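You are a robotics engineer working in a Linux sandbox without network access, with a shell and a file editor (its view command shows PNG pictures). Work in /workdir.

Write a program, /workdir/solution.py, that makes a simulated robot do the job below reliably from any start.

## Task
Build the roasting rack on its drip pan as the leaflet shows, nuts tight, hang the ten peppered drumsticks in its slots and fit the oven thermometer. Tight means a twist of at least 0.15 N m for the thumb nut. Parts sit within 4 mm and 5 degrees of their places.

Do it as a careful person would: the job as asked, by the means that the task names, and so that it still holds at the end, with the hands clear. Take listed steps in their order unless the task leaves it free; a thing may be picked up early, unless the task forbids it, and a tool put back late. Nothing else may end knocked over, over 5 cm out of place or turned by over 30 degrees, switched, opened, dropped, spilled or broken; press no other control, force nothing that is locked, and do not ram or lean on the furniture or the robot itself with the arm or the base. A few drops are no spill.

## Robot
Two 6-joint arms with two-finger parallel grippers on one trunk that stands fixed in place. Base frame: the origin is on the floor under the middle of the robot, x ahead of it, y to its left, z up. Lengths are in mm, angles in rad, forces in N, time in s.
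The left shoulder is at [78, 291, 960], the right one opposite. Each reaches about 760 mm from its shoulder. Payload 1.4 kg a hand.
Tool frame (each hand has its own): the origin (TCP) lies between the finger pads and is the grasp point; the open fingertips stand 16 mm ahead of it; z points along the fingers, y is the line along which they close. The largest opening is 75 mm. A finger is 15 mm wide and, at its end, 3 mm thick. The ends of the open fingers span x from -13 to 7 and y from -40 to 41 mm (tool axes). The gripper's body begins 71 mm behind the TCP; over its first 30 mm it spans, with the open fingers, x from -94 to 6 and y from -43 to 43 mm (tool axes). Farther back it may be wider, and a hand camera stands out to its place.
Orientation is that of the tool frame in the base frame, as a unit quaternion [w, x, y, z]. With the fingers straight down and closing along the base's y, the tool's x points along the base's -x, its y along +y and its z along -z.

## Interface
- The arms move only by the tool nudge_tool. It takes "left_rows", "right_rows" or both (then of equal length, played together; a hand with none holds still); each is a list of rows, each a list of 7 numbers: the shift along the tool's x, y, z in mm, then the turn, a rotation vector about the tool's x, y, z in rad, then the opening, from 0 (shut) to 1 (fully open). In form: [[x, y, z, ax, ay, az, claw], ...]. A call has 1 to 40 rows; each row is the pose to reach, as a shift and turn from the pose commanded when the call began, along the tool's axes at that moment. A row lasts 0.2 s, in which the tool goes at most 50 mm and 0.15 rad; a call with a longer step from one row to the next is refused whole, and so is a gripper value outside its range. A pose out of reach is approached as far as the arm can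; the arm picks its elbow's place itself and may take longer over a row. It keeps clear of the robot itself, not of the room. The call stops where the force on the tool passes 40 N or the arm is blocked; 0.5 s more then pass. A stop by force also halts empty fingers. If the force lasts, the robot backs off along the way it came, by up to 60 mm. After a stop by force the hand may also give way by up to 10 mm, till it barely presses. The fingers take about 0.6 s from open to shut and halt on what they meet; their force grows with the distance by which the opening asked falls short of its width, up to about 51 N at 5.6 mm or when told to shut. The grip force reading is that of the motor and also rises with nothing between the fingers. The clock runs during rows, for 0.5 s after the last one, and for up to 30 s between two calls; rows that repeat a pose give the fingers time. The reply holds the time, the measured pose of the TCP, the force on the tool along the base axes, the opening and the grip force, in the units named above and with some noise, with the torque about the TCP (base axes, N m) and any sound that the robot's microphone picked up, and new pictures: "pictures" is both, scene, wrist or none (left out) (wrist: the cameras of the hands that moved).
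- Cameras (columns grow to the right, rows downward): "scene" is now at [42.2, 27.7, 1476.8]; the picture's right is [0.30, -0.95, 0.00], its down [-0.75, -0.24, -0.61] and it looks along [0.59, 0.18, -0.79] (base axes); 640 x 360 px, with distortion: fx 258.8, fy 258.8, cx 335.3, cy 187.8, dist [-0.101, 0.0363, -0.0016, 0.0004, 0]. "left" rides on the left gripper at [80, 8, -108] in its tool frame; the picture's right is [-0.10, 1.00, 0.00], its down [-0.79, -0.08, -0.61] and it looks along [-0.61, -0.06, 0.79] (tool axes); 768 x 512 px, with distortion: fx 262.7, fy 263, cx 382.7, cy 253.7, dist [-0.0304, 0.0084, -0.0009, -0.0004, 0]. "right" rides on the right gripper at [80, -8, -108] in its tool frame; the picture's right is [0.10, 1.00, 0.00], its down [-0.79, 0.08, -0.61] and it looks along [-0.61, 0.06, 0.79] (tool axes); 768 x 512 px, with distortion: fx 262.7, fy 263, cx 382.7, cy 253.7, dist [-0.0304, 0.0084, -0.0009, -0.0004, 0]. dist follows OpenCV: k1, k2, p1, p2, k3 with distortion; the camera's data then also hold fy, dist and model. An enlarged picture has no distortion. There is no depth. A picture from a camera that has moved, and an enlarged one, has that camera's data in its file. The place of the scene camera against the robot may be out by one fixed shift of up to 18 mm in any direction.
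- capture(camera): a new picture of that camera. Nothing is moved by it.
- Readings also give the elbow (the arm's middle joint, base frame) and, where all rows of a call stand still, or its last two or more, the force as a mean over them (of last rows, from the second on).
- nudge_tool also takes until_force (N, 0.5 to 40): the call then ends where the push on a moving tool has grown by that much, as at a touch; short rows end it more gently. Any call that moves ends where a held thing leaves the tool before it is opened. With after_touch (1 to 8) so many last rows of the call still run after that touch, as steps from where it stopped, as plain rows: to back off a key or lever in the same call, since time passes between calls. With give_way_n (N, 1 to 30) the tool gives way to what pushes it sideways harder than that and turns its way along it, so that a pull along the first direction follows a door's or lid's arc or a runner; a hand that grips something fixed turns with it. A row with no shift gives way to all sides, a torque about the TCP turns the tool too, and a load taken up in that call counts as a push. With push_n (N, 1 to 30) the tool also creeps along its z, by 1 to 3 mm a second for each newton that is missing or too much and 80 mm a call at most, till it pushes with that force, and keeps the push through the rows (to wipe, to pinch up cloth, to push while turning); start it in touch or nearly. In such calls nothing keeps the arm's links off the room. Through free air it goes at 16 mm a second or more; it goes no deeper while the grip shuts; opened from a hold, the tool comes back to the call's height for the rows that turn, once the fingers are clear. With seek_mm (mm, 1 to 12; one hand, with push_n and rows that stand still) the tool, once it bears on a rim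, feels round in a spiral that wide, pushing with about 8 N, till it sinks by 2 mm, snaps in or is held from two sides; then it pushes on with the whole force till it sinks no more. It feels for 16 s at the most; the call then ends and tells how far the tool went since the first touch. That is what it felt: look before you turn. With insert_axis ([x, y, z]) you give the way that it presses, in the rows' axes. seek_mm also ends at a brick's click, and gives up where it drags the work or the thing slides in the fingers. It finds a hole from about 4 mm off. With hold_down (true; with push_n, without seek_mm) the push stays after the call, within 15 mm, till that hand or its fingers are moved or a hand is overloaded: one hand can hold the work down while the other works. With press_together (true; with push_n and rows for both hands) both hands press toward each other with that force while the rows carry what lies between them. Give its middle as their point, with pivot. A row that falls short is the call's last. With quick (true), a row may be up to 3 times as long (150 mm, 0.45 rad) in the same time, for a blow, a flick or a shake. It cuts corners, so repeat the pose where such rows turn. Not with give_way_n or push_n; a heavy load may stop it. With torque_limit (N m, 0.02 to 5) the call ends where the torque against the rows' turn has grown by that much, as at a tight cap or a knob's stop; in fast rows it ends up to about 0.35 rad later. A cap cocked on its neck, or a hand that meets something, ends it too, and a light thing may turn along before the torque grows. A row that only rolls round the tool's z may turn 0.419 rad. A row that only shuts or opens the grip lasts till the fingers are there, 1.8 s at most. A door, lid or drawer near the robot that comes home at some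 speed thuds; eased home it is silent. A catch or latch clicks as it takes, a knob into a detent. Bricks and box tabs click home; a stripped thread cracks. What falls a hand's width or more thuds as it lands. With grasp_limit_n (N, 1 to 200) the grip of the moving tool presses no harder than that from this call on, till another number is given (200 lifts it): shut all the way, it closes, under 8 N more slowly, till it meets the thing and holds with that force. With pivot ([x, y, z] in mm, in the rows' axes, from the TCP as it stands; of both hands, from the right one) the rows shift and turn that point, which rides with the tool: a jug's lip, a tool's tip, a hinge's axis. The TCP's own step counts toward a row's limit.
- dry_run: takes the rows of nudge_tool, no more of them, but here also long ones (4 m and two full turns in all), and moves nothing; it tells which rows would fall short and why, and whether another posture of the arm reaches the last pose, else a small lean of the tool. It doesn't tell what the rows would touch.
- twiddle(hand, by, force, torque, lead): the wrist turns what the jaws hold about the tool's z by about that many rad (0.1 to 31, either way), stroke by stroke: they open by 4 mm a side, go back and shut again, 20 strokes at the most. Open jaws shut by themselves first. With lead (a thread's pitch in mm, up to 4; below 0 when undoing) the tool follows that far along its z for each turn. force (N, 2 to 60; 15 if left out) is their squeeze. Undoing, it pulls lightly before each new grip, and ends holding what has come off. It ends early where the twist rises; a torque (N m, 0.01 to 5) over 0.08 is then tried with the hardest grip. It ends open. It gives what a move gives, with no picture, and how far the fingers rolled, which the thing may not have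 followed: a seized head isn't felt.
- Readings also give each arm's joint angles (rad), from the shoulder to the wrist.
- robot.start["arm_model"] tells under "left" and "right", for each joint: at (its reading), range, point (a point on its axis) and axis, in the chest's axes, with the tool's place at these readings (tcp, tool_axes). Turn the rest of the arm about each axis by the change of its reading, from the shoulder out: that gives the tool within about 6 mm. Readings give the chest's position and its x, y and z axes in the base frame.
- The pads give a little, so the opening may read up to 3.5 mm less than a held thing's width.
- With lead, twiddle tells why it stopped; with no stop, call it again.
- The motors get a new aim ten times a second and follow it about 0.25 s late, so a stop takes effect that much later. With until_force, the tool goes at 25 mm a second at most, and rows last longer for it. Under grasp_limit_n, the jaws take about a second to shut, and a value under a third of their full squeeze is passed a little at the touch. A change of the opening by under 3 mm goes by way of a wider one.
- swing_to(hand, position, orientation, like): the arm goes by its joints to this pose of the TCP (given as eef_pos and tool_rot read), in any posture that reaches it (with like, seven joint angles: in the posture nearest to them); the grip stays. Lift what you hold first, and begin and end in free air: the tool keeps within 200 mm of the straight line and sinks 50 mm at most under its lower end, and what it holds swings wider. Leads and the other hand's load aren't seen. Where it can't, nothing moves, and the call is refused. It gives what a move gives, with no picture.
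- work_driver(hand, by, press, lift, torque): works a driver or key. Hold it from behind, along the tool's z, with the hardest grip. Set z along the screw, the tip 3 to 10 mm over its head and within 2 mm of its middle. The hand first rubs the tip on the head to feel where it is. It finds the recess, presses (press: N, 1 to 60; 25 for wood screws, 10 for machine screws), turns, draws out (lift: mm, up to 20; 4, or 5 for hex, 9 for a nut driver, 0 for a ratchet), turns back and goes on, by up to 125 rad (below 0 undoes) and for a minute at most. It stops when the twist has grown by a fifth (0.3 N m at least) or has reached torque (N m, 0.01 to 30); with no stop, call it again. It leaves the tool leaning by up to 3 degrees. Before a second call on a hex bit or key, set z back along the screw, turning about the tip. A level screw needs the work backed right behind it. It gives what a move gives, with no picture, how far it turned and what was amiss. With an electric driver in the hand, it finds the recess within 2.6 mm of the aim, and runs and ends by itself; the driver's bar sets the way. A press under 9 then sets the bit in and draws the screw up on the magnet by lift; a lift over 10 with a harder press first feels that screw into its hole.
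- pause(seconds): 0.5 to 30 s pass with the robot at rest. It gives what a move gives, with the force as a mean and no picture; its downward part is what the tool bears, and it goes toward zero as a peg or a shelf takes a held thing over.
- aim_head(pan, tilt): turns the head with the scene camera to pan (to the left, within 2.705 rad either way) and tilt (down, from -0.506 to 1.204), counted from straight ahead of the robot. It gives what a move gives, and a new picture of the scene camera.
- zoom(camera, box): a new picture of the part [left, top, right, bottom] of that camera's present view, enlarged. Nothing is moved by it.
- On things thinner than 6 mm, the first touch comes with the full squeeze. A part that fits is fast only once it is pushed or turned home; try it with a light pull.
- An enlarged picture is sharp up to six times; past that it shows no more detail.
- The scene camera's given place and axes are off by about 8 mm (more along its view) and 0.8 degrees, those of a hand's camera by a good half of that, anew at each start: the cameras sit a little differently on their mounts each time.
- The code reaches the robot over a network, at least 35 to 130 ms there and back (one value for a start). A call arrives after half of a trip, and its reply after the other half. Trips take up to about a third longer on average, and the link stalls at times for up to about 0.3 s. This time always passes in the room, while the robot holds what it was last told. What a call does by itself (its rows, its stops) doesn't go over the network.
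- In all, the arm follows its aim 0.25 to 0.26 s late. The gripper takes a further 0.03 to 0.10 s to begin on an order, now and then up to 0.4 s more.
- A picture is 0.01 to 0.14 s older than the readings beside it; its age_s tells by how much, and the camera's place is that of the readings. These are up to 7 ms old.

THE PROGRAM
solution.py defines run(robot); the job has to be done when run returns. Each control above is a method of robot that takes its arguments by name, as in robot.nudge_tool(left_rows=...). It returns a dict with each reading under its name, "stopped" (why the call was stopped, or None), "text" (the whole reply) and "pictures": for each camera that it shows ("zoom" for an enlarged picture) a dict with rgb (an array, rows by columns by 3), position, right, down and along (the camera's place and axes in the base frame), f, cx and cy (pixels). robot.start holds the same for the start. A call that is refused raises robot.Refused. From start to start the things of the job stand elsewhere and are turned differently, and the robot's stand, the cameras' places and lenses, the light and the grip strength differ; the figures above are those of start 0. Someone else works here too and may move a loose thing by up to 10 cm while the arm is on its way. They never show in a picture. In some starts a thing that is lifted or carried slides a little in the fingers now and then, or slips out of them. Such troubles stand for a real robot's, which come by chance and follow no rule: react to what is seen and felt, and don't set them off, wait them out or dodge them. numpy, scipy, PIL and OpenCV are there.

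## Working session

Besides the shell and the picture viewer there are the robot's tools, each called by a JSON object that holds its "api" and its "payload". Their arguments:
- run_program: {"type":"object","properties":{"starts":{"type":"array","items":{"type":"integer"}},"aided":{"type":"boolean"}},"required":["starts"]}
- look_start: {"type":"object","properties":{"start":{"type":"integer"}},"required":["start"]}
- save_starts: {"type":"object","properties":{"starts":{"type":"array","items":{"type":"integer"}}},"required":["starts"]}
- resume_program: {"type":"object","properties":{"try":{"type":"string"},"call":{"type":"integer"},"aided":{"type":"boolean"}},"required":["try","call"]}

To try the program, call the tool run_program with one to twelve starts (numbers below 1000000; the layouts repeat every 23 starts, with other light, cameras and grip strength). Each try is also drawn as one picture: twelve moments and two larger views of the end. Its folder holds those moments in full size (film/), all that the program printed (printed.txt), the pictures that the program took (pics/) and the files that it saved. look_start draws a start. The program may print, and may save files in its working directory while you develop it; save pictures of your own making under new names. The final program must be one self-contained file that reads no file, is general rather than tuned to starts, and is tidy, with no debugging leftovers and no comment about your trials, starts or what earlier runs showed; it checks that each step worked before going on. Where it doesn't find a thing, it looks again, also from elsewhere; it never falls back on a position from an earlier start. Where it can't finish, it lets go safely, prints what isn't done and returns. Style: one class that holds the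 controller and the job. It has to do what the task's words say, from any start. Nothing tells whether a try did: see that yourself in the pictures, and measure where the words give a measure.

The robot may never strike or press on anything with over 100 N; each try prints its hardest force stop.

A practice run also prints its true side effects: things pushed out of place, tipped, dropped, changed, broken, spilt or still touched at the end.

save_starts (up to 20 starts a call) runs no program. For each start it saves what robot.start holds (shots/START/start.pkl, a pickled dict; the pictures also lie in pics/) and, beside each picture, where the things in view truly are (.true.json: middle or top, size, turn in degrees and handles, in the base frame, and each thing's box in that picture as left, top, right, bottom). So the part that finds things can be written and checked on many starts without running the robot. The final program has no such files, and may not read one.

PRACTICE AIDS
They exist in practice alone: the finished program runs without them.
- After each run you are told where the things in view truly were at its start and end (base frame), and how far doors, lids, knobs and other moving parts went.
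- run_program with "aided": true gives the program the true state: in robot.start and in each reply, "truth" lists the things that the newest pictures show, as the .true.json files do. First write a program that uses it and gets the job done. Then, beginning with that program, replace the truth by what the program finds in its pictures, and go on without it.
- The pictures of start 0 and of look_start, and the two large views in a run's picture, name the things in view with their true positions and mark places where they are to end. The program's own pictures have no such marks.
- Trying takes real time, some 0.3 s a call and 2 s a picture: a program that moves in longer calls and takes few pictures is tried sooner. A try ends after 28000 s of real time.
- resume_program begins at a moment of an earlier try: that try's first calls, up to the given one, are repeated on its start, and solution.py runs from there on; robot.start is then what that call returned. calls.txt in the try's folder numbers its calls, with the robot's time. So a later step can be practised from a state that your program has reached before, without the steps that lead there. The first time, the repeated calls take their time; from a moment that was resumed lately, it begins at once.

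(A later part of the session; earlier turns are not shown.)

```bash
cd /workdir; cat src/g_handle.py
```

```text
    # Handling

    def backed_off(self, tools, distance):
        """Tool poses drawn back, half along the fingers and half upward."""
        return shifted(tools, distance * unit(UP - tools[..., :3, 2]))

    def standing_off(self, hand, tool):
        """The tool pose drawn back so far that the hand is well clear of everything, if it can be."""
        tools = self.backed_off(tool, np.array([[50], [65], [80], [95]]))
        joints, gaps = self.solve(hand, tools), np.full(len(tools), -np.inf)
        reached = self.margin(hand, joints) > 0.04
        if reached.any():
            gaps[reached] = self.clearance(hand, joints[reached], self.boxes(), self.arms[hand].opening)
        return tools[np.argmax(np.minimum(gaps, 14))]

    def awkwardness(self, tools):
        """The camera has to look down on the work, and level jaws are best."""
        return 30 * np.maximum(tools[..., 2, :3] @ CAMERA_AXIS + 0.4, 0) ** 2 + 2 * np.abs(tools[..., 2, 1])

    def hold_costs(self, kind, poses, skip=(), rise=32):
        """For each pose of a part, and each hold of either hand: the cost of that hold, and the tool's pose."""
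        holds = kind.holds
        alike = poses[:, None] @ frame(axes=spin(2, np.arange(kind.alike) * 2 * np.pi / kind.alike))
        tools = alike[:, None] @ holds.tools[:, None]
        widths = np.broadcast_to(holds.widths[:, None], tools.shape[:3])
        likely = (tools[..., 2, 2] < -0.1) & (np.abs(tools[..., 2, 1]) < 0.72) & np.isfinite(holds.costs)[:, None]
        boxes, results = self.boxes(skip=skip), []
        for hand in HANDS:
            costs = np.full(tools.shape[:3], np.inf)
            for k, width in zip(*grid(np.arange(len(poses)), np.unique(holds.widths))):
                chosen = likely[k] & (widths[k] == width)
                if chosen.any():
                    some = tools[k, chosen]
                    ways = np.stack([some, shifted(some, rise * UP), self.backed_off(some, 50)], 1)
                    costs[k, chosen] = self.strain(hand, ways, boxes, width + JAW_ROOM) + self.awkwardness(some)
            best = costs.argmin(2)
            results.append((costs.min(2) + holds.costs / 2, np.take_along_axis(tools, best[..., None, None, None], 2)[:, :, 0]))
        return [np.concatenate(each, 1) for each in zip(*results)]

    def slot_costs(self, goal, skip):
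        """The same for a drumstick in its slot. It swings in the fingers, so every hold leads to the hand's best pose."""
        heading, lean = grid(np.arange(0, 360, 7.5) * DEG, np.arange(0, 80, 10) * DEG)
        tools = knuckle_holds(knuckle_of(goal), heading, lean)
        outside = shifted(tools, (0, 60 * np.sign(goal[1, 3]), 9))
        ways = np.stack([shifted(tools, 7 * UP), outside, self.backed_off(tools, 50)], 1)
        costs = np.array([self.strain(hand, ways, self.boxes(skip=skip), 28 + JAW_ROOM) for hand in HANDS])
        costs += self.awkwardness(tools) + 3 * np.abs(np.cos(heading))
        count = len(DRUMSTICK.holds.costs)
        return np.repeat(costs.min(1), count)[None], np.repeat(tools[costs.argmin(1)], count, 0)[None]

    def stops(self, kind, goal):
        """Poses in which a part can be set down, away from a goal."""
        if kind is LEG:
            sockets = frame(np.c_[CORNERS, np.full(4, PAN_FLOOR)])
            return np.array([socket for socket in sockets if np.linalg.norm(socket - goal) > 10
                             and not self.occupant(LEG, socket) and not self.occupant(LEG, socket, fitted=False)])
        if kind not in (NUT, THERMOMETER):
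            return ()
        spots = np.vstack([self.ground((-120, -520), (121, -519), 30), self.ground((-120, -390), (121, 391), 30)])
        spots = spots[spots[:, 2] < PAN_FLOOR]
        spots = spots[distances(spots + 12 * UP, self.boxes(skip=("ground", "robot"))) > (40 if kind is NUT else 70)]
        spots = spots[np.linalg.norm(spots - goal[:3, 3], axis=1) > 170]
        chosen = []
        for hand, out in zip(*grid(HANDS, (260, 360, 460))) if len(spots) else ():
            reach = np.linalg.norm(spots[:, :2] - self.shoulder(hand)[:2, 3], axis=1)
            chosen.append(np.argmin(np.abs(reach - out) + 0.15 * np.abs(spots[:, 1]) + 500 * (spots[:, 1] * MIRROR[hand] > 0)))
        poses = [posed(kind, spot + height * UP, spin(2, heading * DEG) @ spin(1, tilt * DEG))
                 for spot in spots[sorted(set(chosen))] for tilt, height, headings in kind.rests[:3]
                 for heading in range(0, 360, 30 if tilt % 180 else 360)]
        return np.array(poses + [frame((x, 0, PLATE_TOP)) for x in (-100, -55, 55) if kind is NUT])

    def next_move(self, kind, goal):
        """The first move that takes a part to a goal.

        Where no one hold serves well all the way, the part is set down at stops and taken anew."""
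        astray = self.occupant(kind, goal, fitted=False)
        parts, skip = ([astray], (astray,)) if astray else (self.known(kind), ())
        if not parts:
            raise Trouble("no %s is in sight" % kind.name)
        taking, tools = map(np.concatenate, zip(*(self.hold_costs(kind, part.pose[None], (part,)) for part in parts)))
        if kind is DRUMSTICK:
            (onward,), (ends,) = self.slot_costs(goal, skip)
            taking += [[5.0 * (part.pose[1, 3] * goal[1, 3] < 0)] for part in parts]
            if astray:
                taking, tools = self.slot_costs(shifted(astray.pose, 3 * UP), skip)
        else:
            (onward,), (ends,) = self.hold_costs(kind, goal[None], skip, kind.depth + 14)
        places, final = np.repeat(goal[None], len(onward), 0), np.ones(len(onward), bool)
        stops = self.stops(kind, goal)
        if len(stops) and taking.min() + onward.min() + 2 * REGRASP_COST < (taking + onward).min():
            costs, halts = self.hold_costs(kind, stops, rise=45 if kind is LEG else 32)
            # A part that is set down a step or two off its resting tilt settles by itself.
            runs, offsets = np.arange(len(onward)).reshape(-1, 36), np.array([0] if kind is LEG else [0, 1, -1, 2, -2])
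            steps, askew = np.array([np.roll(runs, offset, 1).ravel() for offset in offsets]), 3 * offsets[:, None] ** 2
            for _ in range(3):
                setting = costs[:, steps] + askew + (costs + onward).min(1)[:, None, None] + REGRASP_COST
                stop, step = np.divmod(setting.reshape(-1, len(onward)).argmin(0), len(offsets))
                better = np.flatnonzero(setting.min((0, 1)) < onward)
                onward[better], places[better], final[better] = setting.min((0, 1))[better], stops[stop[better]], False
                ends[better] = halts[stop[better], steps[step[better], better]]
        which, best = divmod(np.argmin(taking + onward), len(onward))
        if taking[which, best] + onward[best] == np.inf:
            return self.clearing_move(parts)
        return planned(parts[which], best, tools[which, best], ends[best], places[best], final[best])

    def clearing_move(self, blocked):
        """A move that takes a small loose part out of the way of one of these parts."""
        for part in blocked:
            for other in self.known(THERMOMETER) + self.known(NUT):
                stops = self.stops(other.kind, part.pose)
                if other is not part and len(stops) and np.linalg.norm(middle_of(other.kind, other.pose) - part.pose[:3, 3]) < 140:
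                    (taking,), (tools,) = self.hold_costs(other.kind, other.pose[None], (other,))
                    costs, halts = self.hold_costs(other.kind, stops)
                    stop, best = divmod(np.argmin(costs + taking), len(taking))
                    if costs[stop, best] + taking[best] < np.inf:
                        return planned(other, best, tools[best], halts[stop, best], stops[stop], False)
        for part in blocked:
            self.give_up(part)
        raise Trouble("no %s is within reach" % blocked[0].kind.name)

    def lift_way(self, hand, kind, pose):
        """Tool poses that lift a part off its pose. A drumstick is drawn up over its thick end till it hangs."""
        tool = self.tool(hand)
        if kind is not DRUMSTICK or pose[2, 2] > 0.7:
            return self.reachable(hand, shifted(tool, np.linspace(0, kind.lift, kind.lift // 8 + 2)[:, None] * UP))
        knuckle = knuckle_of(pose)
        inward, outward = unit((self.shoulder(hand)[:3, 3] - knuckle) * [1, 1, 0]), unit(pose[:3, 2] * [-1, -1, 0])
        pull, aside, lean = grid((0, 30, 60, 90), np.arange(-30, 31, 15) * DEG, np.arange(-10, 50, 10) * DEG)
        ends = knuckle_holds(knuckle + 75 * outward + 162 * UP + pull[:, None] * inward, heading_of(tool) + aside, lean)
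        changes = np.array([difference(end, tool) for end in ends])
        ways = np.array([[nudged(tool, change * share ** np.array([1.6, 1.6, 1, 1, 1, 1])) for share in np.linspace(0, 1, 17)]
                         for change in changes])
        costs = self.strain(hand, ways[:, 2::2], self.boxes(), 28, least=0.5)
        costs += pull / 40 + 2 * np.abs(aside) + np.linalg.norm(changes[:, 3:], axis=1)
        if costs.min() == np.inf:
            raise Trouble("there is no room to lift a drumstick")
        return ways[costs.argmin()]

    def pick_up(self, move):
        """Takes a part as planned; False if it turns out to lie elsewhere."""
        hand, part, kind = move.hand, move.part, move.part.kind
        arm, before = self.arms[hand], part.pose
        self.park(but=hand)
        arm.opening = move.width + JAW_ROOM
        self.travel(hand, self.standing_off(hand, move.tool))
        if not self.close_look(hand, part):
            return False
        grip = frame(move.height * UP)
        shift, (old, new) = (part.pose @ grip - before @ grip)[:3, 3], (before[:3, 2], part.pose[:3, 2])
        if np.linalg.norm(shift) > 10 or old @ new < np.cos(9 * DEG):
            return False
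        yaw = np.cross(old, new)[2] if abs(old[2]) < 0.9 else difference(part.pose, before)[5] * (kind.alike < 8)
        tool = nudged(move.tool, np.r_[shift * [1, 1, 0.5], 0, 0, yaw])
        self.slide(hand, self.backed_off(tool, 8), step=12)
        self.settle(hand, tool, 1.5)
        width = self.set_jaws(hand, 0, kind.squeeze)
        if not -4.5 < width - move.width < 3 or width < 0.4:
            self.forget([part] if width < 0.3 * move.width else [])
            raise Trouble("the fingers shut to %.1f mm on a %s" % (width, kind.name))
        # The pads centre the part and square it up.
        hold = inverse(self.tool(hand)) @ part.pose @ grip
        hold[1, 3] = 0
        squared = hold[1, :3] * (np.abs(hold[1, :3]) > 0.7 if kind is LEG or abs(hold[1, 2]) > 0.7 else [1, 1, 0])
        arm.hold = nudged(hold, np.r_[0, 0, 0, np.cross(hold[:3, :3] @ squared, [0, 1, 0])]) @ inverse(grip)
        arm.source, part.pose = part.pose, None
        try:
            arm.lifted = self.lift_way(hand, kind, arm.source)
        except Trouble:
            part.pose = arm.source
            raise
        arm.part, arm.grip_width = part, width
        self.follow(hand, self.solve(hand, arm.lifted))
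        self.check_grip(hand)
        return True

    def check_grip(self, hand):
        arm = self.arms[hand]
        if arm.width < 0.6 * arm.grip_width:
            name = arm.part.kind.name
            self.forget([arm.part])
            arm.part = None
            raise Trouble("a %s slipped out of the fingers" % name)

    def carrying(self, hand, place, tool):
        """The tool pose, near this one, that puts the held part at a place."""
        arm = self.arms[hand]
        if arm.part.kind is DRUMSTICK:
            return shifted(tool, knuckle_of(place) - knuckle_of(tool @ arm.hold))
        sector = 2 * np.pi / arm.part.kind.alike
        about = (inverse(place) @ tool @ arm.hold)[:2, :2]
        about = np.arctan2(about[1, 0] - about[0, 1], about[0, 0] + about[1, 1])
        about = about if sector < 0.5 else np.round(about / sector) * sector
        return place @ frame(axes=spin(2, about)) @ inverse(arm.hold)

    def let_go(self, hand, pose, fitted=False):
        """Opens the fingers, with the arm's push taken off first, and draws the hand back. Returns the part."""
        arm = self.arms[hand]
        self.slide(hand, self.tool(hand), learn=0)
        part, arm.part = arm.part, None
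        part.pose, part.fitted = pose, fitted
        self.draw_back(hand)
        return part

    def draw_back(self, hand):
        arm = self.arms[hand]
        if arm.opening == 0:
            self.set_jaws(hand, arm.width + JAW_ROOM, 200)
        tool = self.tool(hand)
        length = np.linalg.norm(self.standing_off(hand, tool) - tool)
        way = self.backed_off(tool, np.r_[0, 4, np.arange(14, length, 14), length][:, None])
        self.follow(hand, self.solve(hand, self.reachable(hand, way)))

    def set_down(self, hand, tool, place):
        self.travel(hand, shifted(tool, 25 * UP))
        self.check_grip(hand)
        self.look(hand)
        self.slide(hand, shifted(tool, -3 * UP), step=4, learn=0)
        self.let_go(hand, place)

    def hovering(self, hand, place, tool, variety):
        """A tool pose from which the held part and its place show side by side."""
        kind, tool = self.arms[hand].part.kind, self.carrying(hand, place, tool)
        inward, across = -unit(place[:3, 3] * [1, 1, 0]), unit(tool[:3, 1] * [1, 1, 0])
        aside = np.copysign(26, across @ inward) * across + 20 * (inward - across * (across @ inward))
        share, gap = grid((0, 0.5, 1) if kind is LEG else (0,), np.linspace(8, kind.hover, 6))
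        tools = shifted(tool, share[:, None] * aside + (kind.depth + gap[:, None]) * UP)
        joints = self.solve(hand, tools)
        free = self.margin(hand, joints) > 0.03
        free[free] = self.clearance(hand, joints[free], self.boxes(), self.arms[hand].width) > 3
        return tools[np.argmax(free * (gap + 30 * share + variety * self.random.random(len(gap))))]

    def sink(self, hand, tool, depth):
        """From just over the mouth, lowers the held part as long as it gives way. If it is stopped early, it is lifted out again."""
        arm = self.arms[hand]
        place = tool @ arm.hold
        levels = [depth + 4, *np.linspace(depth - 7, -6, int(depth / 22) + 2)]
        for start, end, step, lag in zip(levels, levels[1:], (2.5, 5, 5, 5, 5), (3.6, 9, 9, 9, 9)):
            self.plumb(hand, tool, start, end, step)
            self.check_grip(hand)
            height = (self.held(hand) - place)[2, 3]
            if height > end + lag:
                break
        sunk = height < depth / 2
        if sunk and arm.part.kind is NUT:
            self.check_hold(hand)
            *aside, height = (self.held(hand) - place)[:3, 3]
            sunk = height < 0.6 * depth and np.hypot(*aside) < 3.2
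        if not sunk:
            self.plumb(hand, tool, end, depth + 7, 7)
        return sunk

    def mate(self, hand, place, tool):
        """Lowers the held part into or over its place; where it is stopped at the mouth, it is lifted and tried elsewhere."""
        arm, depth, misses = self.arms[hand], self.arms[hand].part.kind.depth, []
        for attempt in range(7):
            self.travel(hand, self.hovering(hand, place, tool, 20 * attempt))
            tip = arm.hold[:3, 3]
            view = self.check_hold(hand)
            misses = misses if np.linalg.norm(arm.hold[:3, 3] - tip) < 2 else []
            seat = self.sight_mouth(hand, view, place)
            self.glide(hand, shifted(self.carrying(hand, seat, tool), (depth + 9) * UP))
            for _ in range(4):
                guess = best_guess(self.random, seat[:3, 3] - view.pose[:3, 3], np.zeros((1, 3)), misses)
                tool = self.carrying(hand, nudged(seat, guess), tool)
                self.settle(hand, shifted(tool, (depth + 4) * UP), 0.6, [arm.hold[:3, 3]], height=0.25)
                misses.append([(self.held(hand) - seat)[:2, 3]])
                if self.sink(hand, tool, depth):
                    return
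        raise Trouble("a %s does not go into its place" % arm.part.kind.name)

    def bring(self, kind, goal):
        """Picks up a part with a hold that serves at the goal; returns the hand and the tool's pose there."""
        for _ in range(10):
            move = self.next_move(kind, goal)
            if not self.pick_up(move):
                continue
            if move.final:
                return move.hand, move.end
            if move.part.kind is LEG:
                self.mate(move.hand, move.place, move.end)
                self.let_go(move.hand, move.place)
            else:
                self.set_down(move.hand, move.end, move.place)
        raise Trouble("a %s cannot be got into a hold that serves" % kind.name)

    def put_back(self, hand):
        """Returns the held part to where it was taken from."""
        arm = self.arms[hand]
        self.check_grip(hand)
        if arm.part.kind is LEG and arm.source[2, 2] > 0.9:
            self.mate(hand, arm.source, arm.lifted[0])
        else:
            self.glide(hand, arm.lifted[-1])
            self.follow(hand, self.solve(hand, arm.lifted[::-1]), learn=0)
        self.let_go(hand, arm.source)

    def recover(self):
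        """Gets both hands empty and clear of the work."""
        for hand, arm in self.arms.items():
            arm.spurned.append(arm.aim)
            for _ in range(2):
                with suppress(*self.troubles):
                    if arm.part is not None:
                        self.put_back(hand)
            if arm.part is not None:
                self.forget([arm.part])
                arm.part = None
            with suppress(*self.troubles):
                if arm.opening == 0 or self.clearance(hand, self.joints(hand), self.boxes(), arm.width) < 10:
                    self.draw_back(hand)
        with suppress(*self.troubles):
            self.park()
            if "pan" in self.obstacles and "unexplored" not in self.obstacles:
                self.survey(RACK)

    # Screwing

    def stroke_plan(self, nut, seat):
        """The hand, its lean and the two headings of the longest clockwise stroke round a nut on its stud."""
        plans = []
        for hand, lean in zip(*grid(HANDS, np.arange(0, 70, 10) * DEG)):
            way = seat[:3, 3] - self.shoulder(hand)[:3, 3]
            headings = np.arctan2(way[1], way[0]) + np.arange(93, -94, -3) * DEG
            ways = shifted(nut_holds(seat, headings, lean)[:, None], np.array([[4], [12]]) * UP)
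            free = np.isfinite(self.strain(hand, ways, self.boxes(skip=(nut,)), NUT_OPENING, least=3))
            free &= self.margin(hand, self.solve(hand, ways)).min(1) > 0.12
            plans += [Record(hand=str(hand), seat=seat, lean=lean, first=headings[start], last=headings[end - 1])
                      for start, end in np.flatnonzero(np.diff(np.r_[0, free, 0])).reshape(-1, 2) if end > start + 5]
        if not plans:
            raise Trouble("no hand can turn a nut")
        return max(plans, key=lambda plan: plan.first - plan.last - 0.8 * plan.lean)

    def go_round(self, plan, start, end, step, **options):
        """Swings the tool round a nut from one heading to another."""
        headings = start + (end - start) * eased(int(abs(end - start) / step) + 1)
        self.follow(plan.hand, self.solve(plan.hand, nut_holds(plan.seat, headings, plan.lean)), **options)

    def check_nut_grip(self, hand):
        if not 18 < self.arms[hand].width < 28:
            raise Trouble("the fingers miss a nut")

    def run_down(self, plan, angle):
        """Turns a nut on by about this angle, in quick strokes with a grip that slips once the nut is seated."""
        step = 0.24 if plan.lean else 0.4
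        for _ in range(int(angle / (plan.first - plan.last - 0.08)) + 1):
            self.go_round(plan, plan.first, plan.last, step, learn=0, quick=True, opening=0, grasp_limit_n=RUNNING_SQUEEZE)
            self.check_nut_grip(plan.hand)
            self.go_round(plan, plan.last, plan.first, step, quick=True, opening=NUT_OPENING, grasp_limit_n=200)

    def test_stroke(self, plan, idle=None):
        """A slow stroke, which gives the twist read at each of its steps.

        Without the twists of an idle stroke it is idle itself; with them it grips, and ends once the nut resists."""
        hand, twists = plan.hand, []
        headings = np.linspace(plan.first, max(plan.last, plan.first - 1.2), 4)
        self.settle(hand, nut_holds(plan.seat, plan.first, plan.lean), 1.5, tries=2)
        if idle is not None:
            self.set_jaws(hand, 0, TESTING_SQUEEZE)
            self.check_nut_grip(hand)
        for k, (start, end) in enumerate(zip(headings, headings[1:])):
            self.go_round(plan, start, end, 0.13, learn=0)
            twists.append(self.arms[hand].torque[2])
            if idle is not None and twists[k] > idle[k] + TIGHT_TWIST:
                break
        self.go_round(plan, end, plan.first, 0.24, quick=True, opening=NUT_OPENING, grasp_limit_n=200)
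        return np.array(twists)

    def tighten(self, nut, seat):
        """Runs a nut down its stud, and turns it on until it resists a twist well over the one asked for."""
        plan = self.stroke_plan(nut, seat)
        hand, start = plan.hand, nut_holds(seat, plan.first, plan.lean)
        self.park(but=hand)
        self.arms[hand].opening = NUT_OPENING
        self.travel(hand, self.backed_off(start, 32))
        self.look(hand)
        self.slide(hand, shifted(start, 6 * UP), step=8)
        idle = self.test_stroke(plan)
        for turns in (max(0, nut.pose[2, 3] - PLATE_TOP) / THREAD_PITCH + 0.3, 1, 1, 1, 1):
            self.run_down(plan, 2 * np.pi * turns)
            twists = self.test_stroke(plan, idle)
            nut.pose, nut.tight = seat, twists[-1] > idle[len(twists) - 1] + TIGHT_TWIST
            if nut.tight:
                break
        self.draw_back(hand)
        height = self.confirm(nut, seat).pose[2, 3] - PLATE_TOP
        if height > 3 or not nut.tight:
            # A nut that is still high and turns freely has not caught the thread, and is put on anew.
            nut.pose, nut.fitted, nut.tight = shifted(seat, height * UP), nut.tight or height < 4.5, False
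            raise Trouble("a nut does not come tight")
```

```bash
cd /workdir; cat dev/dbg.py; cat dev/x10.py
```

```text
import pickle, base64, zlib, time, traceback, os
np.set_printoptions(precision=1,suppress=True,linewidth=170)
LAY={0: [440, 495, 635, -286], 1: [440, 395, 609, -346], 2: [440, 495, 635, -196], 3: [440, 395, 619, -311], 4: [440, 445, 530, -255], 5: [490, 495, 289, -444], 6: [390, 395, 541, -346], 7: [390, 495, 269, -222], 8: [490, 395, 669, -457], 9: [490, 395, 657, -372], 10: [490, 345, 781, -470], 11: [490, 345, 324, -424], 12: [490, 295, 326, -383], 13: [490, 395, 496, -505], 14: [440, 345, 269, -382], 15: [490, 295, 571, -380], 16: [490, 345, 766, -437], 17: [490, 395, 683, -329], 18: [390, 445, 606, -130], 19: [490, 345, 670, -356]}
LAST=['']
def _logged(f):
    def g(*a,**k):
        r=f(*a,**k); LAST[0]='%d %.2f'%(r.hits,r.share); return r
    return g
fit_edges=_logged(fit_edges); refit=_logged(refit)
class TimeUp(BaseException): pass
class Debug(RackBuilder):
    cap=1e9; keeping=True
    def layout(s):
        k=np.array([v for nm in('plate','therm') for v in ([t['centre'] for t in s.truth if nm in t['name']]+[[np.nan]*3])[0][:2]])
        n=min(LAY,key=lambda n:np.nansum(np.abs(k-LAY[n]))); return n if np.nansum(np.abs(k-LAY[n]))<6 else -1
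    def __init__(s,robot):
        s.n=0; s.t=0; s.tag=''; s.pending=[]; s.logf=open('log.txt','w'); os.makedirs('v',exist_ok=True); s.truth={}; s.true_pan=None
        if robot.start['t']<1:
            RackBuilder.__init__(s,robot)
            for t in s.truth:
                if 'plate' in t['name']: s.true_pan=np.array([t['centre'][0],t['centre'][1]-365,0])
        s.robot=robot; s.troubles=(Trouble,robot.Refused)
        for st in RESUME:
            st=pickle.loads(zlib.decompress(base64.b64decode(st)))
            if all(np.linalg.norm(st['arms'][h].read[:3,3]-robot.start[h+'_eef_pos'])<1.5 for h in HANDS) and abs(st['t']-robot.start['t'])<60:
                s.__dict__.update(st); s.note(robot.start); s.say('resumed at',s.n)
                for p in s.parts: p.kind=globals()[p.kind.upper()]
                break
        else:
            assert not RESUME or robot.start['t']<1,'no state'
    def say(s,*a):
        print('[%d %.0fs]'%(s.n,s.t),*a,file=s.logf,flush=True)
    def note(s,r):
        s.t=r.get('t',s.t)
        if r.get('truth'): s.truth=r['truth']
        return RackBuilder.note(s,r)
    def call(s,control,**k):
        s.flush()
        if s.t>s.cap: raise TimeUp
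        try: r=RackBuilder.call(s,control,**k)
        except s.robot.Refused as e: s.say('  REFUSED',control,str(e)[:200]); raise
        s.n+=1
        extra=[l[:230] for l in r['text'].split('\n') if l and not l.startswith(('t:','left_','right_','chest','head','left joints allow','right joints allow','picture','Picture'))]
        if control not in('capture','zoom','aim_head') and (r.get('stopped') or extra): s.say('  !',control,extra or r.get('stopped'))
        return r
    def keep(s,v,cam):
        if s.keeping: s.pending.append((v,cam,s.n,s.tag))
        return v
    def flush(s):
        for v,cam,n,tag in s.pending:
            d=dict(png=cv2.imencode('.jpg',v.image[...,::-1],[1,95])[1],focal=v.focal,centre=v.centre,pose=v.pose,cam=cam,tag=tag,t=s.t,gains=s.gains[cam],mask=None if v.mask is None else cv2.imencode('.png',v.mask)[1])
            if cam in HANDS: a=s.arms[cam]; d.update(tool=s.tool(cam),width=a.width,hold=None if a.part is None else (a.part.kind.name,inverse(s.tool(cam))@s.held(cam)))
            d['parts']=[(p.kind.name,p.pose) for p in s.parts if p.pose is not None]; d['extra']=getattr(v,'extra',[])
            pickle.dump(d,open('v/%04d.pkl'%n,'wb'))
        s.pending=[]
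    def mark(s,kind,pose):
        if s.pending: s.pending[-1][0].extra=getattr(s.pending[-1][0],'extra',[])+[(kind.name,pose)]
    def picture(s,c): return s.keep(RackBuilder.picture(s,c),c)
    def enlarged(s,c,*a,**k): return s.keep(RackBuilder.enlarged(s,c,*a,**k),c)
    def panorama(s,*a,**k): return s.keep(RackBuilder.panorama(s,*a,**k),'scene')
    def desc(s,k,p): return '%s t%.0f y%.0f'%(middle_of(k,p).round(1),np.arccos(np.clip(p[2,2],-1,1))/DEG,np.arctan2(p[1,2],p[0,2])/DEG)
    def hl(s,T): return 'h%d l%d r%d'%(heading_of(T)/DEG,np.arctan2(-T[2,0],-T[2,2])/DEG,np.arcsin(T[2,1])/DEG)
    def overview(s,kinds):
        RackBuilder.overview(s,kinds)
        for k in kinds: s.say('stock',k.name,' '.join(s.desc(k,p.pose) for p in s.known(k)))
    def take_stock(s,view,kind,spots):
        m=s.missing(kind); RackBuilder.take_stock(s,view,kind,spots)
        if m!=s.missing(kind) and view.image.shape[1]==768: s.say('  hand found',kind.name,s.desc(kind,s.parts[-1].pose))
    def balance(s,c,v): RackBuilder.balance(s,c,v); s.say('gains',c,(s.gains[c]*100).round())
    def follow_pan(s,m): RackBuilder.follow_pan(s,m); p=inverse(s.mat); s.say('PAN',m[:2,3],'%.2f'%(turn_of(m[:3,:3])[2]/DEG),'total',p[:2,3],'%.2f'%(turn_of(p[:3,:3])[2]/DEG))
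    def face(s,p): return s.keep(RackBuilder.face(s,p),'scene')
    def reclaim(s,k,g): s.say('  reclaim?'); RackBuilder.reclaim(s,k,g)
    def aim_hand(s,p,*a):
        h=RackBuilder.aim_hand(s,p,*a); s.say('  aim_hand',np.round(p),h); return h
    def fit(s,kind,place):
        s.tag=kind.name; s.say('STEP',kind.name,place[:3,3]); RackBuilder.fit(s,kind,place)
    def pick_up(s,move):
        part=move.part
        s.say('PICK',move.hand,part.kind.name,s.desc(part.kind,part.pose),'at',move.height,'d%.0f'%np.linalg.norm(placed(part.pose,[move.height*UP])[0]-move.tool[:3,3]),s.hl(move.tool),'->',move.place[:3,3].round(),'t%d'%(np.arccos(np.clip(move.place[2,2],-1,1))/DEG),s.hl(move.end))
        r=RackBuilder.pick_up(s,move); s.rep(move.hand,'  picked %s'%r); return r
    def close_look(s,hand,part):
        r=RackBuilder.close_look(s,hand,part); s.say('  close',r,s.desc(part.kind,part.pose)); return r
    def check_hold(s,hand,*a,**k):
        h=inverse(s.tool(hand))@s.held(hand); v=RackBuilder.check_hold(s,hand,*a,**k); p=s.arms[hand].hold; d=difference(p,h); kind=s.arms[hand].part.kind
        s.mark(kind,s.tool(hand)@p); s.say('  hold',LAST[0],d[:3],d[3:]/DEG,'w',s.arms[hand].width,'tilt %.1f'%(np.arccos(np.clip((s.tool(hand)@p)[2,2],-1,1))/DEG)); return v
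    def plumb(s,hand,tool,a,b,*r,**k):
        A=s.arms[hand]; pt=A.hold[:,3]; p0=((s.tool(hand)-tool)@pt)[:3]
        RackBuilder.plumb(s,hand,tool,a,b,*r,**k)
        if b<a: s.say('  plumb %.0f>%.0f'%(a,b),'aim',(tool@pt)[:2],'from',p0,'to',((s.tool(hand)-tool)@pt)[:3],'F',A.force.round())
    def sight_mouth(s,hand,view,place):
        p=RackBuilder.sight_mouth(s,hand,view,place); s.say('  mouth',LAST[0],(p-place)[:3,3])
        if s.pending: s.pending[-1][0].extra=[('mouth '+s.arms[hand].part.kind.name,p)]
        return p
    def true(s,name,near=None):
        out=[(placed(s.mat,[np.array(t['centre'])-s.true_pan])[0].round(1).tolist(),t['yaw'],t['tilt']) for t in s.truth if name in t['name']] if s.true_pan is not None else []
        return out if near is None else sorted(out,key=lambda o:np.linalg.norm(o[0]-near))[:1]
    def sight_plate(s,hand,view):
        pose=s.held(hand); r=RackBuilder.sight_plate(s,hand,view); p=s.held(hand); d=difference(p,pose); s.mark(PLATE,p)
        s.say('  plate',LAST[0],p[:3,3],(turn_of(p[:3,:3])/DEG*100).round()/100,'moved',d[:3],d[3:]/DEG,'top %.1f'%(r[:,2].max()-923)); return r
    def sight_fitted(s,part,camera,view):
        f=RackBuilder.sight_fitted(s,part,camera,view); s.mark(part.kind,f.pose); d=difference(f.pose,part.pose)
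        s.say('  fitted',part.kind.name,camera,'%.2f'%f.score,f.pose[:3,3],'off',d[:3],d[3:]/DEG,'TRUE',s.true(part.kind.name,part.pose[:3,3])); return f
    def learn_errors(s,hand,slopes,fit):
        T=s.tool(hand); RackBuilder.learn_errors(s,hand,slopes,fit); d=difference(s.tool(hand),T)
        s.say('  look',hand,fit.hits,'%.2f'%fit.share,d[:3],d[3:]/DEG)
    def look(s,hand,*a,**k):
        v=RackBuilder.look(s,hand,*a,**k)
        if not v.matched: s.say('  look',hand,'UNMATCHED')
        return v
    def settle(s,hand,goal,tol,tips=((0,0,10),),**k):
        n=s.n; RackBuilder.settle(s,hand,goal,tol,tips,**k)
        if tol and s.n-n>1: s.say('  settle',s.n-n,(placed(s.tool(hand),tips)-placed(goal,tips))[0])
    def recover(s):
        tb=traceback.format_exc().split('\n'); s.say('RECOVER',tb[-2],[l.split(', in ')[-1] for l in tb if ', in ' in l]); RackBuilder.recover(s)
    def stroke_plan(s,nut,seat):
        p=RackBuilder.stroke_plan(s,nut,seat); s.say('  strokes',p.hand,'lean %d from %d span %d'%(p.lean/DEG,p.first/DEG,(p.first-p.last)/DEG)); return p
    def run_down(s,plan,angle):
        s.rounds=[]
        try: RackBuilder.run_down(s,plan,angle)
        finally: s.say('  run %.0f'%angle,' | '.join(s.rounds[::2]),'BACK',' | '.join(s.rounds[1::2][-2:]))
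    def test_stroke(s,plan,idle=None):
        s.rounds=[]; r=RackBuilder.test_stroke(s,plan,idle); s.say('  test','idle' if idle is None else (r[-1]-idle[len(r)-1]).round(2),' | '.join(s.rounds[:-1])); return r
    def go_round(s,plan,start,end,step,**k):
        RackBuilder.go_round(s,plan,start,end,step,**k); a=s.arms[plan.hand]; tool=s.tool(plan.hand)
        aside=np.linalg.norm((tool - nut_holds(plan.seat, heading_of(tool), plan.lean))[:2] @ [-2, 0, 9, 1])
        s.rounds.append('T%d l%.0f a%.0f w%.0f'%(a.torque[2]*100,(heading_of(tool)-end+np.pi)%(2*np.pi)/DEG-180,aside,a.width))
    def rep(s,hand,tag,goal=None):
        a=s.arms[hand]; T=s.tool(hand); d=None if goal is None else difference(T,goal)
        s.say(tag,hand,T[:3,3],*(() if goal is None else ('off',d[:3],d[3:]/DEG)),'F',a.force,'w',a.width)
    def checkpoint(s,name):
        s.call('pause',seconds=0.5)
        st={k:v for k,v in s.__dict__.items() if k not in('robot','logf','pending','truth','troubles','cap')}
        for p in s.parts: p.kind=p.kind.name
        blob=pickle.dumps(st)
        for p in s.parts: p.kind=globals()[p.kind.upper()]
        open('cp_%s.txt'%name,'w').write(base64.b64encode(zlib.compress(blob)).decode()); s.say('CHECKPOINT',name,s.n)
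    def steps(s,steps):
        for kind,place in steps:
            if not s.done(kind,place): s.insist(s.fit,kind,place)
def run(robot):
    t0=time.time(); s=Debug(robot)
    try: experiment(s)
    except TimeUp: s.say('TIME UP')
    except Exception:
        s.say(traceback.format_exc()); print(traceback.format_exc()[-300:])
    s.flush(); s.say('END real %.0f cpu %.0f'%(time.time()-t0,time.process_time()))
def phase(s,steps,cap,name):
    s.cap=cap
    try: s.steps(steps); s.checkpoint(name); return True
    except TimeUp: s.say('PHASE TIME UP',name)
    except s.troubles as e: s.say('PHASE FAILED',name,e)
    except Exception: s.say('PHASE BUG',traceback.format_exc())
    s.cap=s.t+100; RackBuilder.recover(s)
def experiment(s):
    global LOOSE_SQUEEZE
    n=s.layout(); s.say('layout',n); s.cap=750
    LOOSE_SQUEEZE={2:1.0,6:1.0,11:2.2,13:2.2}.get(n,1.5); s.say('loose',LOOSE_SQUEEZE)
    s.insist(s.get_ready); s.say('leaflet',s.leaflet[:2,3]); s.steps(STEPS[:5]); s.checkpoint('plate')
    phase(s,STEPS[5:9],min(s.t+1050,1500),'nuts')
    phase(s,STEPS[9:19],min(s.t+560,2000),'hung'); s.say(s.true('drum'))
    phase(s,STEPS[19:],s.t+180,'all'); s.cap=s.t+60
    for kind,goal in STEPS[4:]:
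        if s.occupant(kind,goal): s.sight_fitted(s.occupant(kind,goal),'scene',s.rack_view() if kind is PLATE else s.face(RACK))
    s.say(s.true('drum'),s.true('therm')); print([k.name for k,g in STEPS if not s.done(k,g)])
```

```bash
cd /workdir; for n in 20 22 48; do echo "=== $n"; awk '/CHECKPOINT plate/{f=1} f{print} /PHASE.*nuts|CHECKPOINT nuts/{exit}' runs/018_start$n/log.txt | grep -E "STEP|PICK|RECOVER|PHASE|strokes|test|run |fitted|CHECKPOINT|PAN" | cut -c1-210; done
```

```text
=== 20
[230 429s] CHECKPOINT plate 230
[230 429s] STEP nut [143.  45. 907.]
[238 430s] PICK right nut [-156.4 -488.4  750. ] t0 y138 at 10.0 d9 h-29 l0 r0 -> [-120. -330.  750.] t0 h0 l0 r0
[251 468s] PICK left nut [-120.  -330.   759.8] t0 y0 at 10.0 d9 h-59 l40 r0 -> [143.  45. 913.] t0 h-30 l40 r0
[284 530s]   fitted nut scene 0.47 [143.5  45.5 913.4] off [0.5 0.5 0.1] [-0. -0.  0.] TRUE []
[284 530s]   strokes left lean 40 from 27 span 102
[292 547s]   test idle T6 l0 a1 w42 | T9 l0 a1 w42 | T12 l-0 a1 w42
[342 730s]   run 41 T16 l0 a3 w23 | T7 l0 a2 w22 | T10 l-0 a4 w23 | T14 l1 a2 w23 | T11 l0 a3 w23 | T14 l0 a2 w22 | T10 l0 a1 w23 | T13 l0 a2 w24 | T14 l0 a1 w23 | T7 l0 a3 w22 | T0 l0 a2 w22 | T10 l0 a3 w23 | 
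[346 738s]   test 0.43 T49 l2 a2 w22
[351 746s]   fitted nut scene 0.49 [143.8  44.3 907.5] off [ 0.8 -0.7  0.5] [ 0. -0.  0.] TRUE []
[351 746s] STEP nut [143. -45. 907.]
[359 748s] PICK right nut [ -76.5 -466.3  750. ] t0 y127 at 10.0 d9 h-42 l40 r0 -> [143. -45. 913.] t0 h29 l40 r0
[385 790s]   fitted nut scene 0.50 [143.3 -45.5 913.4] off [ 0.3 -0.5  0.1] [ 0. -0.  0.] TRUE []
[385 790s]   strokes right lean 50 from 77 span 84
[394 812s]   test idle T10 l-0 a2 w43 | T8 l0 a1 w43 | T18 l-0 a1 w43
[454 1018s]   run 41 T10 l0 a1 w23 | T9 l0 a1 w23 | T18 l0 a0 w24 | T19 l0 a0 w23 | T13 l0 a1 w22 | T11 l0 a1 w22 | T18 l0 a1 w23 | T13 l0 a1 w23 | T19 l0 a0 w24 | T13 l0 a1 w23 | T17 l0 a2 w22 | T14 l0 a0 w22 
[458 1026s]   test 0.38 T48 l2 a1 w22
[463 1034s]   fitted nut scene 0.47 [142.8 -44.  908.1] off [-0.2  1.   1.1] [ 0. -0. -0.] TRUE []
[463 1034s] STEP nut [-143.   45.  907.]
[471 1036s] PICK right nut [-182.  -356.7  750. ] t1 y129 at 10.0 d9 h0 l-9 r0 -> [-143.   45.  913.] t0 h-59 l-9 r0
[474 1042s] PICK right nut [-181.6 -356.7  749.4] t17 y-173 at 10.0 d11 h-10 l-14 r5 -> [-143.   45.  913.] t0 h-59 l-30 r0
[508 1097s]   fitted nut scene 0.58 [-143.    45.2  914.4] off [-0.   0.2  1.1] [-0.  0.  0.] TRUE []
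[508 1097s]   strokes left lean 0 from 47 span 186
[516 1114s]   test idle T12 l0 a1 w42 | T7 l-0 a1 w42 | T7 l0 a0 w42
[572 1239s]   run 41 T12 l0 a2 w22 | T12 l-0 a2 w22 | T8 l0 a2 w22 | T7 l0 a2 w22 | T9 l0 a1 w22 | T2 l0 a1 w22 | T12 l0 a1 w22 | T12 l0 a1 w22 | T10 l0 a1 w22 | T10 l0 a1 w22 | T9 l0 a1 w22 | T26 l1 a1 w22 | T
[577 1249s]   test 0.43 T55 l3 a1 w22
[582 1256s]   fitted nut scene 0.57 [-142.6   45.4  907.8] off [0.4 0.4 0.8] [-0.  0. -0.] TRUE []
[582 1256s] STEP nut [-143.  -45.  907.]
[627 1348s] PICK left nut [-66.1  65.6 917.3] t6 y93 at 10.0 d9 h-4 l10 r-6 -> [-143.  -45.  913.] t0 h-59 l9 r0
[632 1359s] RECOVER <run_path>.Trouble: a nut is no longer where it was ['insist', 'fit', 'fit', 'push_in', 'bring', 'pick_up', 'pick_up', 'close_look', 'close_look']
[635 1366s] STEP nut [-143.  -45.  907.]
[649 1381s] PICK right nut [  91.6 -460.3  751.9] t44 y-93 at 10.0 d9 h86 l14 r0 -> [-143.  -45.  913.] t0 h-59 l-30 r0
[702 1464s]   fitted nut scene 0.58 [-142.5  -45.1  913.2] off [ 0.5 -0.1 -0.1] [0. 0. 0.] TRUE []
[702 1464s]   strokes right lean 0 from 144 span 186
[709 1480s] PHASE TIME UP nuts
=== 22
[262 459s] CHECKPOINT plate 262
[262 459s] STEP nut [143.  45. 907.]
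[276 460s] PICK left nut [ -83.2 -343.9  759.8] t1 y110 at 10.0 d9 h-73 l30 r0 -> [143.  45. 913.] t0 h-15 l29 r0
[301 516s]   fitted nut scene 0.47 [143.5  45.5 913.6] off [0.5 0.5 0.3] [ 0. -0. -0.] TRUE []
[301 516s]   strokes left lean 29 from 50 span 144
[309 533s]   test idle T6 l0 a1 w42 | T8 l0 a0 w42 | T8 l0 a0 w42
[342 671s]   run 41 T11 l0 a3 w23 | T10 l-0 a2 w23 | T7 l-0 a3 w23 | T12 l0 a4 w22 | T9 l0 a2 w22 | T16 l0 a3 w22 | T18 l0 a1 w22 | T12 l0 a2 w22 | T8 l0 a3 w22 | T11 l0 a1 w22 | T12 l-0 a3 w22 | T12 l0 a2 w22 
[342 671s] RECOVER <run_path>.Trouble: the left arm was stopped: stopped in row 14 (left hand): the held thing left the tool; the commanded pose is now the measured one ['insist', 'fit', 'fit', 'tighten', 'run_
[348 680s] STEP nut [143.  45. 907.]
[348 680s]   strokes left lean 29 from 50 span 144
[357 700s]   test idle T9 l0 a1 w42 | T8 l-0 a1 w42 | T10 l-0 a1 w42
[358 705s]   run 41  BACK 
[358 705s] RECOVER <run_path>.Trouble: the left arm was stopped: stopped in row 14 (left hand): the held thing left the tool; the commanded pose is now the measured one ['insist', 'fit', 'fit', 'tighten', 'run_
[364 714s] STEP nut [143.  45. 907.]
[364 714s]   strokes left lean 29 from 50 span 144
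[372 732s]   test idle T13 l0 a1 w42 | T11 l0 a3 w42 | T5 l0 a1 w42
[379 762s]   run 41 T23 l1 a8 w23 | T17 l1 a3 w23 | T22 l1 a6 w23 BACK T-12 l-0 a3 w42 | T-5 l-0 a1 w42
[379 762s] RECOVER <run_path>.Trouble: the left arm was stopped: stopped in row 14 (left hand): the held thing left the tool; the commanded pose is now the measured one ['insist', 'fit', 'fit', 'tighten', 'run_
[385 772s] STEP nut [143.  45. 907.]
[385 772s]   strokes left lean 29 from 50 span 144
[393 790s]   test idle T13 l-0 a1 w42 | T12 l0 a1 w42 | T9 l-0 a1 w42
[400 820s]   run 41 T24 l1 a4 w23 | T20 l1 a3 w23 | T27 l1 a6 w23 | T10 l-0 a8 w16 BACK T-4 l-0 a1 w42 | T2 l0 a3 w42
[400 820s] RECOVER <run_path>.Trouble: the fingers miss a nut ['insist', 'fit', 'fit', 'tighten', 'run_down', 'run_down', 'check_nut_grip']
[405 829s] STEP nut [143.  45. 907.]
[405 829s]   strokes left lean 29 from 50 span 144
[413 847s]   test idle T13 l-0 a1 w42 | T11 l0 a0 w42 | T8 l0 a1 w42
[414 852s]   run 41  BACK 
[414 852s] RECOVER <run_path>.Trouble: the left arm was stopped: stopped in row 14 (left hand): the held thing left the tool; the commanded pose is now the measured one ['insist', 'fit', 'fit', 'tighten', 'run_
[420 862s] STEP nut [143.  45. 907.]
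[420 862s]   strokes left lean 29 from 50 span 144
[428 879s]   test idle T13 l0 a2 w42 | T7 l0 a2 w42 | T6 l0 a2 w42
[429 884s]   run 41  BACK 
[429 884s] RECOVER <run_path>.Trouble: the left arm was stopped: stopped in row 14 (left hand): the held thing left the tool; the commanded pose is now the measured one ['insist', 'fit', 'fit', 'tighten', 'run_
[435 894s] STEP nut [143.  45. 907.]
[435 894s]   strokes left lean 29 from 50 span 144
[444 914s]   test idle T6 l0 a1 w42 | T6 l-0 a0 w42 | T14 l-0 a1 w42
[451 944s]   run 41 T24 l1 a5 w23 | T22 l1 a4 w23 | T20 l1 a5 w23 BACK T-7 l0 a4 w42 | T-9 l-0 a2 w42
[451 944s] RECOVER <run_path>.Trouble: the left arm was stopped: stopped in row 14 (left hand): the held thing left the tool; the commanded pose is now the measured one ['insist', 'fit', 'fit', 'tighten', 'run_
[457 953s] PAN [-1.2  1.1] 0.41 total [-1.2  1.1] 0.41
[457 953s] STEP nut [143.  45. 907.]
[457 953s]   strokes left lean 29 from 50 span 144
[465 971s]   test idle T3 l0 a1 w42 | T7 l-0 a1 w42 | T12 l0 a2 w42
[472 1002s]   run 41 T19 l1 a1 w23 | T16 l1 a1 w23 | T28 l1 a2 w23 BACK T-10 l0 a2 w42 | T-12 l-0 a1 w42
[472 1002s] RECOVER <run_path>.Trouble: the left arm was stopped: stopped in row 14 (left hand): the held thing left the tool; the commanded pose is now the measured one ['insist', 'fit', 'fit', 'tighten', 'run
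[478 1012s] PHASE FAILED nuts the left arm was stopped: stopped in row 14 (left hand): the held thing left the tool; the commanded pose is now the measured one
=== 48
[283 492s] CHECKPOINT plate 283
[283 492s] STEP nut [143.  45. 907.]
[297 493s] PICK right nut [  41.4 -494.5  750. ] t1 y151 at 10.0 d9 h-10 l1 r0 -> [-120. -360.  750.] t0 h14 l0 r0
[313 540s] PICK left nut [-120.  -360.   759.8] t0 y0 at 10.0 d9 h-59 l29 r0 -> [143.  45. 913.] t0 h-15 l29 r0
[341 587s]   fitted nut scene 0.44 [142.9  45.7 913.5] off [-0.1  0.7  0.2] [-0. -0.  0.] TRUE []
[341 587s]   strokes left lean 40 from 49 span 126
[350 608s]   test idle T7 l-0 a1 w42 | T5 l-0 a0 w42 | T14 l-0 a0 w42
[387 759s]   run 41 T6 l0 a2 w22 | T13 l0 a2 w23 | T2 l0 a2 w23 | T7 l-0 a3 w23 | T12 l-0 a3 w22 | T8 l0 a2 w22 | T11 l0 a2 w23 | T13 l-0 a2 w23 | T15 l0 a4 w22 | T10 l0 a2 w22 | T12 l-0 a2 w23 | T10 l0 a3 w23 
[387 759s] RECOVER <run_path>.Trouble: the left arm was stopped: stopped in row 12 (left hand): the held thing left the tool; the commanded pose is now the measured one ['insist', 'fit', 'fit', 'tighten', 'run_
[393 769s] STEP nut [143.  45. 907.]
[393 769s]   strokes left lean 40 from 49 span 126
[401 787s]   test idle T9 l0 a0 w42 | T16 l-0 a1 w42 | T11 l-0 a1 w42
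[406 808s]   run 41 T23 l0 a1 w23 | T17 l1 a1 w23 BACK T-4 l0 a1 w42 | T-6 l0 a1 w42
[406 808s] RECOVER <run_path>.Trouble: the left arm was stopped: stopped in row 13 (left hand): the held thing left the tool; the commanded pose is now the measured one ['insist', 'fit', 'fit', 'tighten', 'run_
[412 818s] STEP nut [143.  45. 907.]
[412 818s]   strokes left lean 40 from 49 span 126
[421 838s]   test idle T9 l0 a1 w42 | T9 l-0 a0 w42 | T16 l0 a1 w42
[430 876s]   run 41 T30 l1 a5 w23 | T22 l1 a3 w23 | T21 l1 a3 w23 | T26 l1 a1 w23 BACK T-6 l0 a1 w42 | T-11 l0 a0 w42
[430 876s] RECOVER <run_path>.Trouble: the left arm was stopped: stopped in row 12 (left hand): the held thing left the tool; the commanded pose is now the measured one ['insist', 'fit', 'fit', 'tighten', 'run_
[436 886s] STEP nut [143.  45. 907.]
[436 886s]   strokes left lean 40 from 49 span 126
[444 904s]   test idle T7 l0 a0 w42 | T12 l-0 a0 w42 | T11 l0 a0 w42
[451 933s]   run 41 T27 l1 a2 w23 | T21 l1 a2 w23 | T24 l1 a1 w23 BACK T-2 l0 a1 w42 | T-16 l-0 a0 w42
[451 933s] RECOVER <run_path>.Trouble: the left arm was stopped: stopped in row 12 (left hand): the held thing left the tool; the commanded pose is now the measured one ['insist', 'fit', 'fit', 'tighten', 'run_
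[457 942s] STEP nut [143.  45. 907.]
[457 942s]   strokes left lean 40 from 49 span 126
[466 963s]   test idle T9 l0 a1 w42 | T6 l0 a2 w42 | T8 l-0 a2 w42
[471 984s]   run 41 T19 l1 a2 w23 | T23 l1 a1 w23 BACK T-10 l-0 a1 w42 | T-18 l0 a0 w42
[471 984s] RECOVER <run_path>.Trouble: the left arm was stopped: stopped in row 13 (left hand): the held thing left the tool; the commanded pose is now the measured one ['insist', 'fit', 'fit', 'tighten', 'run_
[477 993s] STEP nut [143.  45. 907.]
[477 993s]   strokes left lean 40 from 49 span 126
[485 1011s]   test idle T12 l0 a1 w42 | T9 l0 a1 w42 | T15 l0 a0 w42
[502 1082s]   run 41 T24 l1 a1 w23 | T22 l1 a2 w23 | T27 l1 a1 w23 | T25 l1 a1 w23 | T26 l1 a3 w23 | T24 l1 a1 w23 | T30 l1 a2 w23 | T22 l1 a1 w23 BACK T-14 l-0 a1 w42 | T-10 l0 a0 w42
[502 1082s] RECOVER <run_path>.Trouble: the left arm was stopped: stopped in row 10 (left hand): the held thing left the tool; the commanded pose is now the measured one ['insist', 'fit', 'fit', 'tighten', 'run
[508 1092s] STEP nut [143.  45. 907.]
[508 1092s]   strokes left lean 40 from 49 span 126
[517 1112s]   test idle T9 l-0 a1 w42 | T12 l0 a1 w42 | T13 l-0 a1 w42
[520 1124s]   run 41 T23 l1 a2 w23 BACK T-13 l0 a1 w42
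[520 1124s] RECOVER <run_path>.Trouble: the left arm was stopped: stopped in row 9 (left hand): the held thing left the tool; the commanded pose is now the measured one ['insist', 'fit', 'fit', 'tighten', 'run_
[526 1133s] STEP nut [143.  45. 907.]
[526 1133s]   strokes left lean 40 from 49 span 126
[535 1154s]   test idle T7 l0 a1 w42 | T15 l-0 a2 w42 | T17 l-0 a2 w42
[542 1183s]   run 41 T24 l1 a2 w23 | T24 l1 a3 w23 | T24 l1 a1 w23 BACK T-11 l0 a1 w42 | T-11 l-0 a1 w42
[542 1183s] RECOVER <run_path>.Trouble: the left arm was stopped: stopped in row 10 (left hand): the held thing left the tool; the commanded pose is now the measured one ['insist', 'fit', 'fit', 'tighten', 'run
[548 1192s] PHASE FAILED nuts the left arm was stopped: stopped in row 10 (left hand): the held thing left the tool; the commanded pose is now the measured one
```

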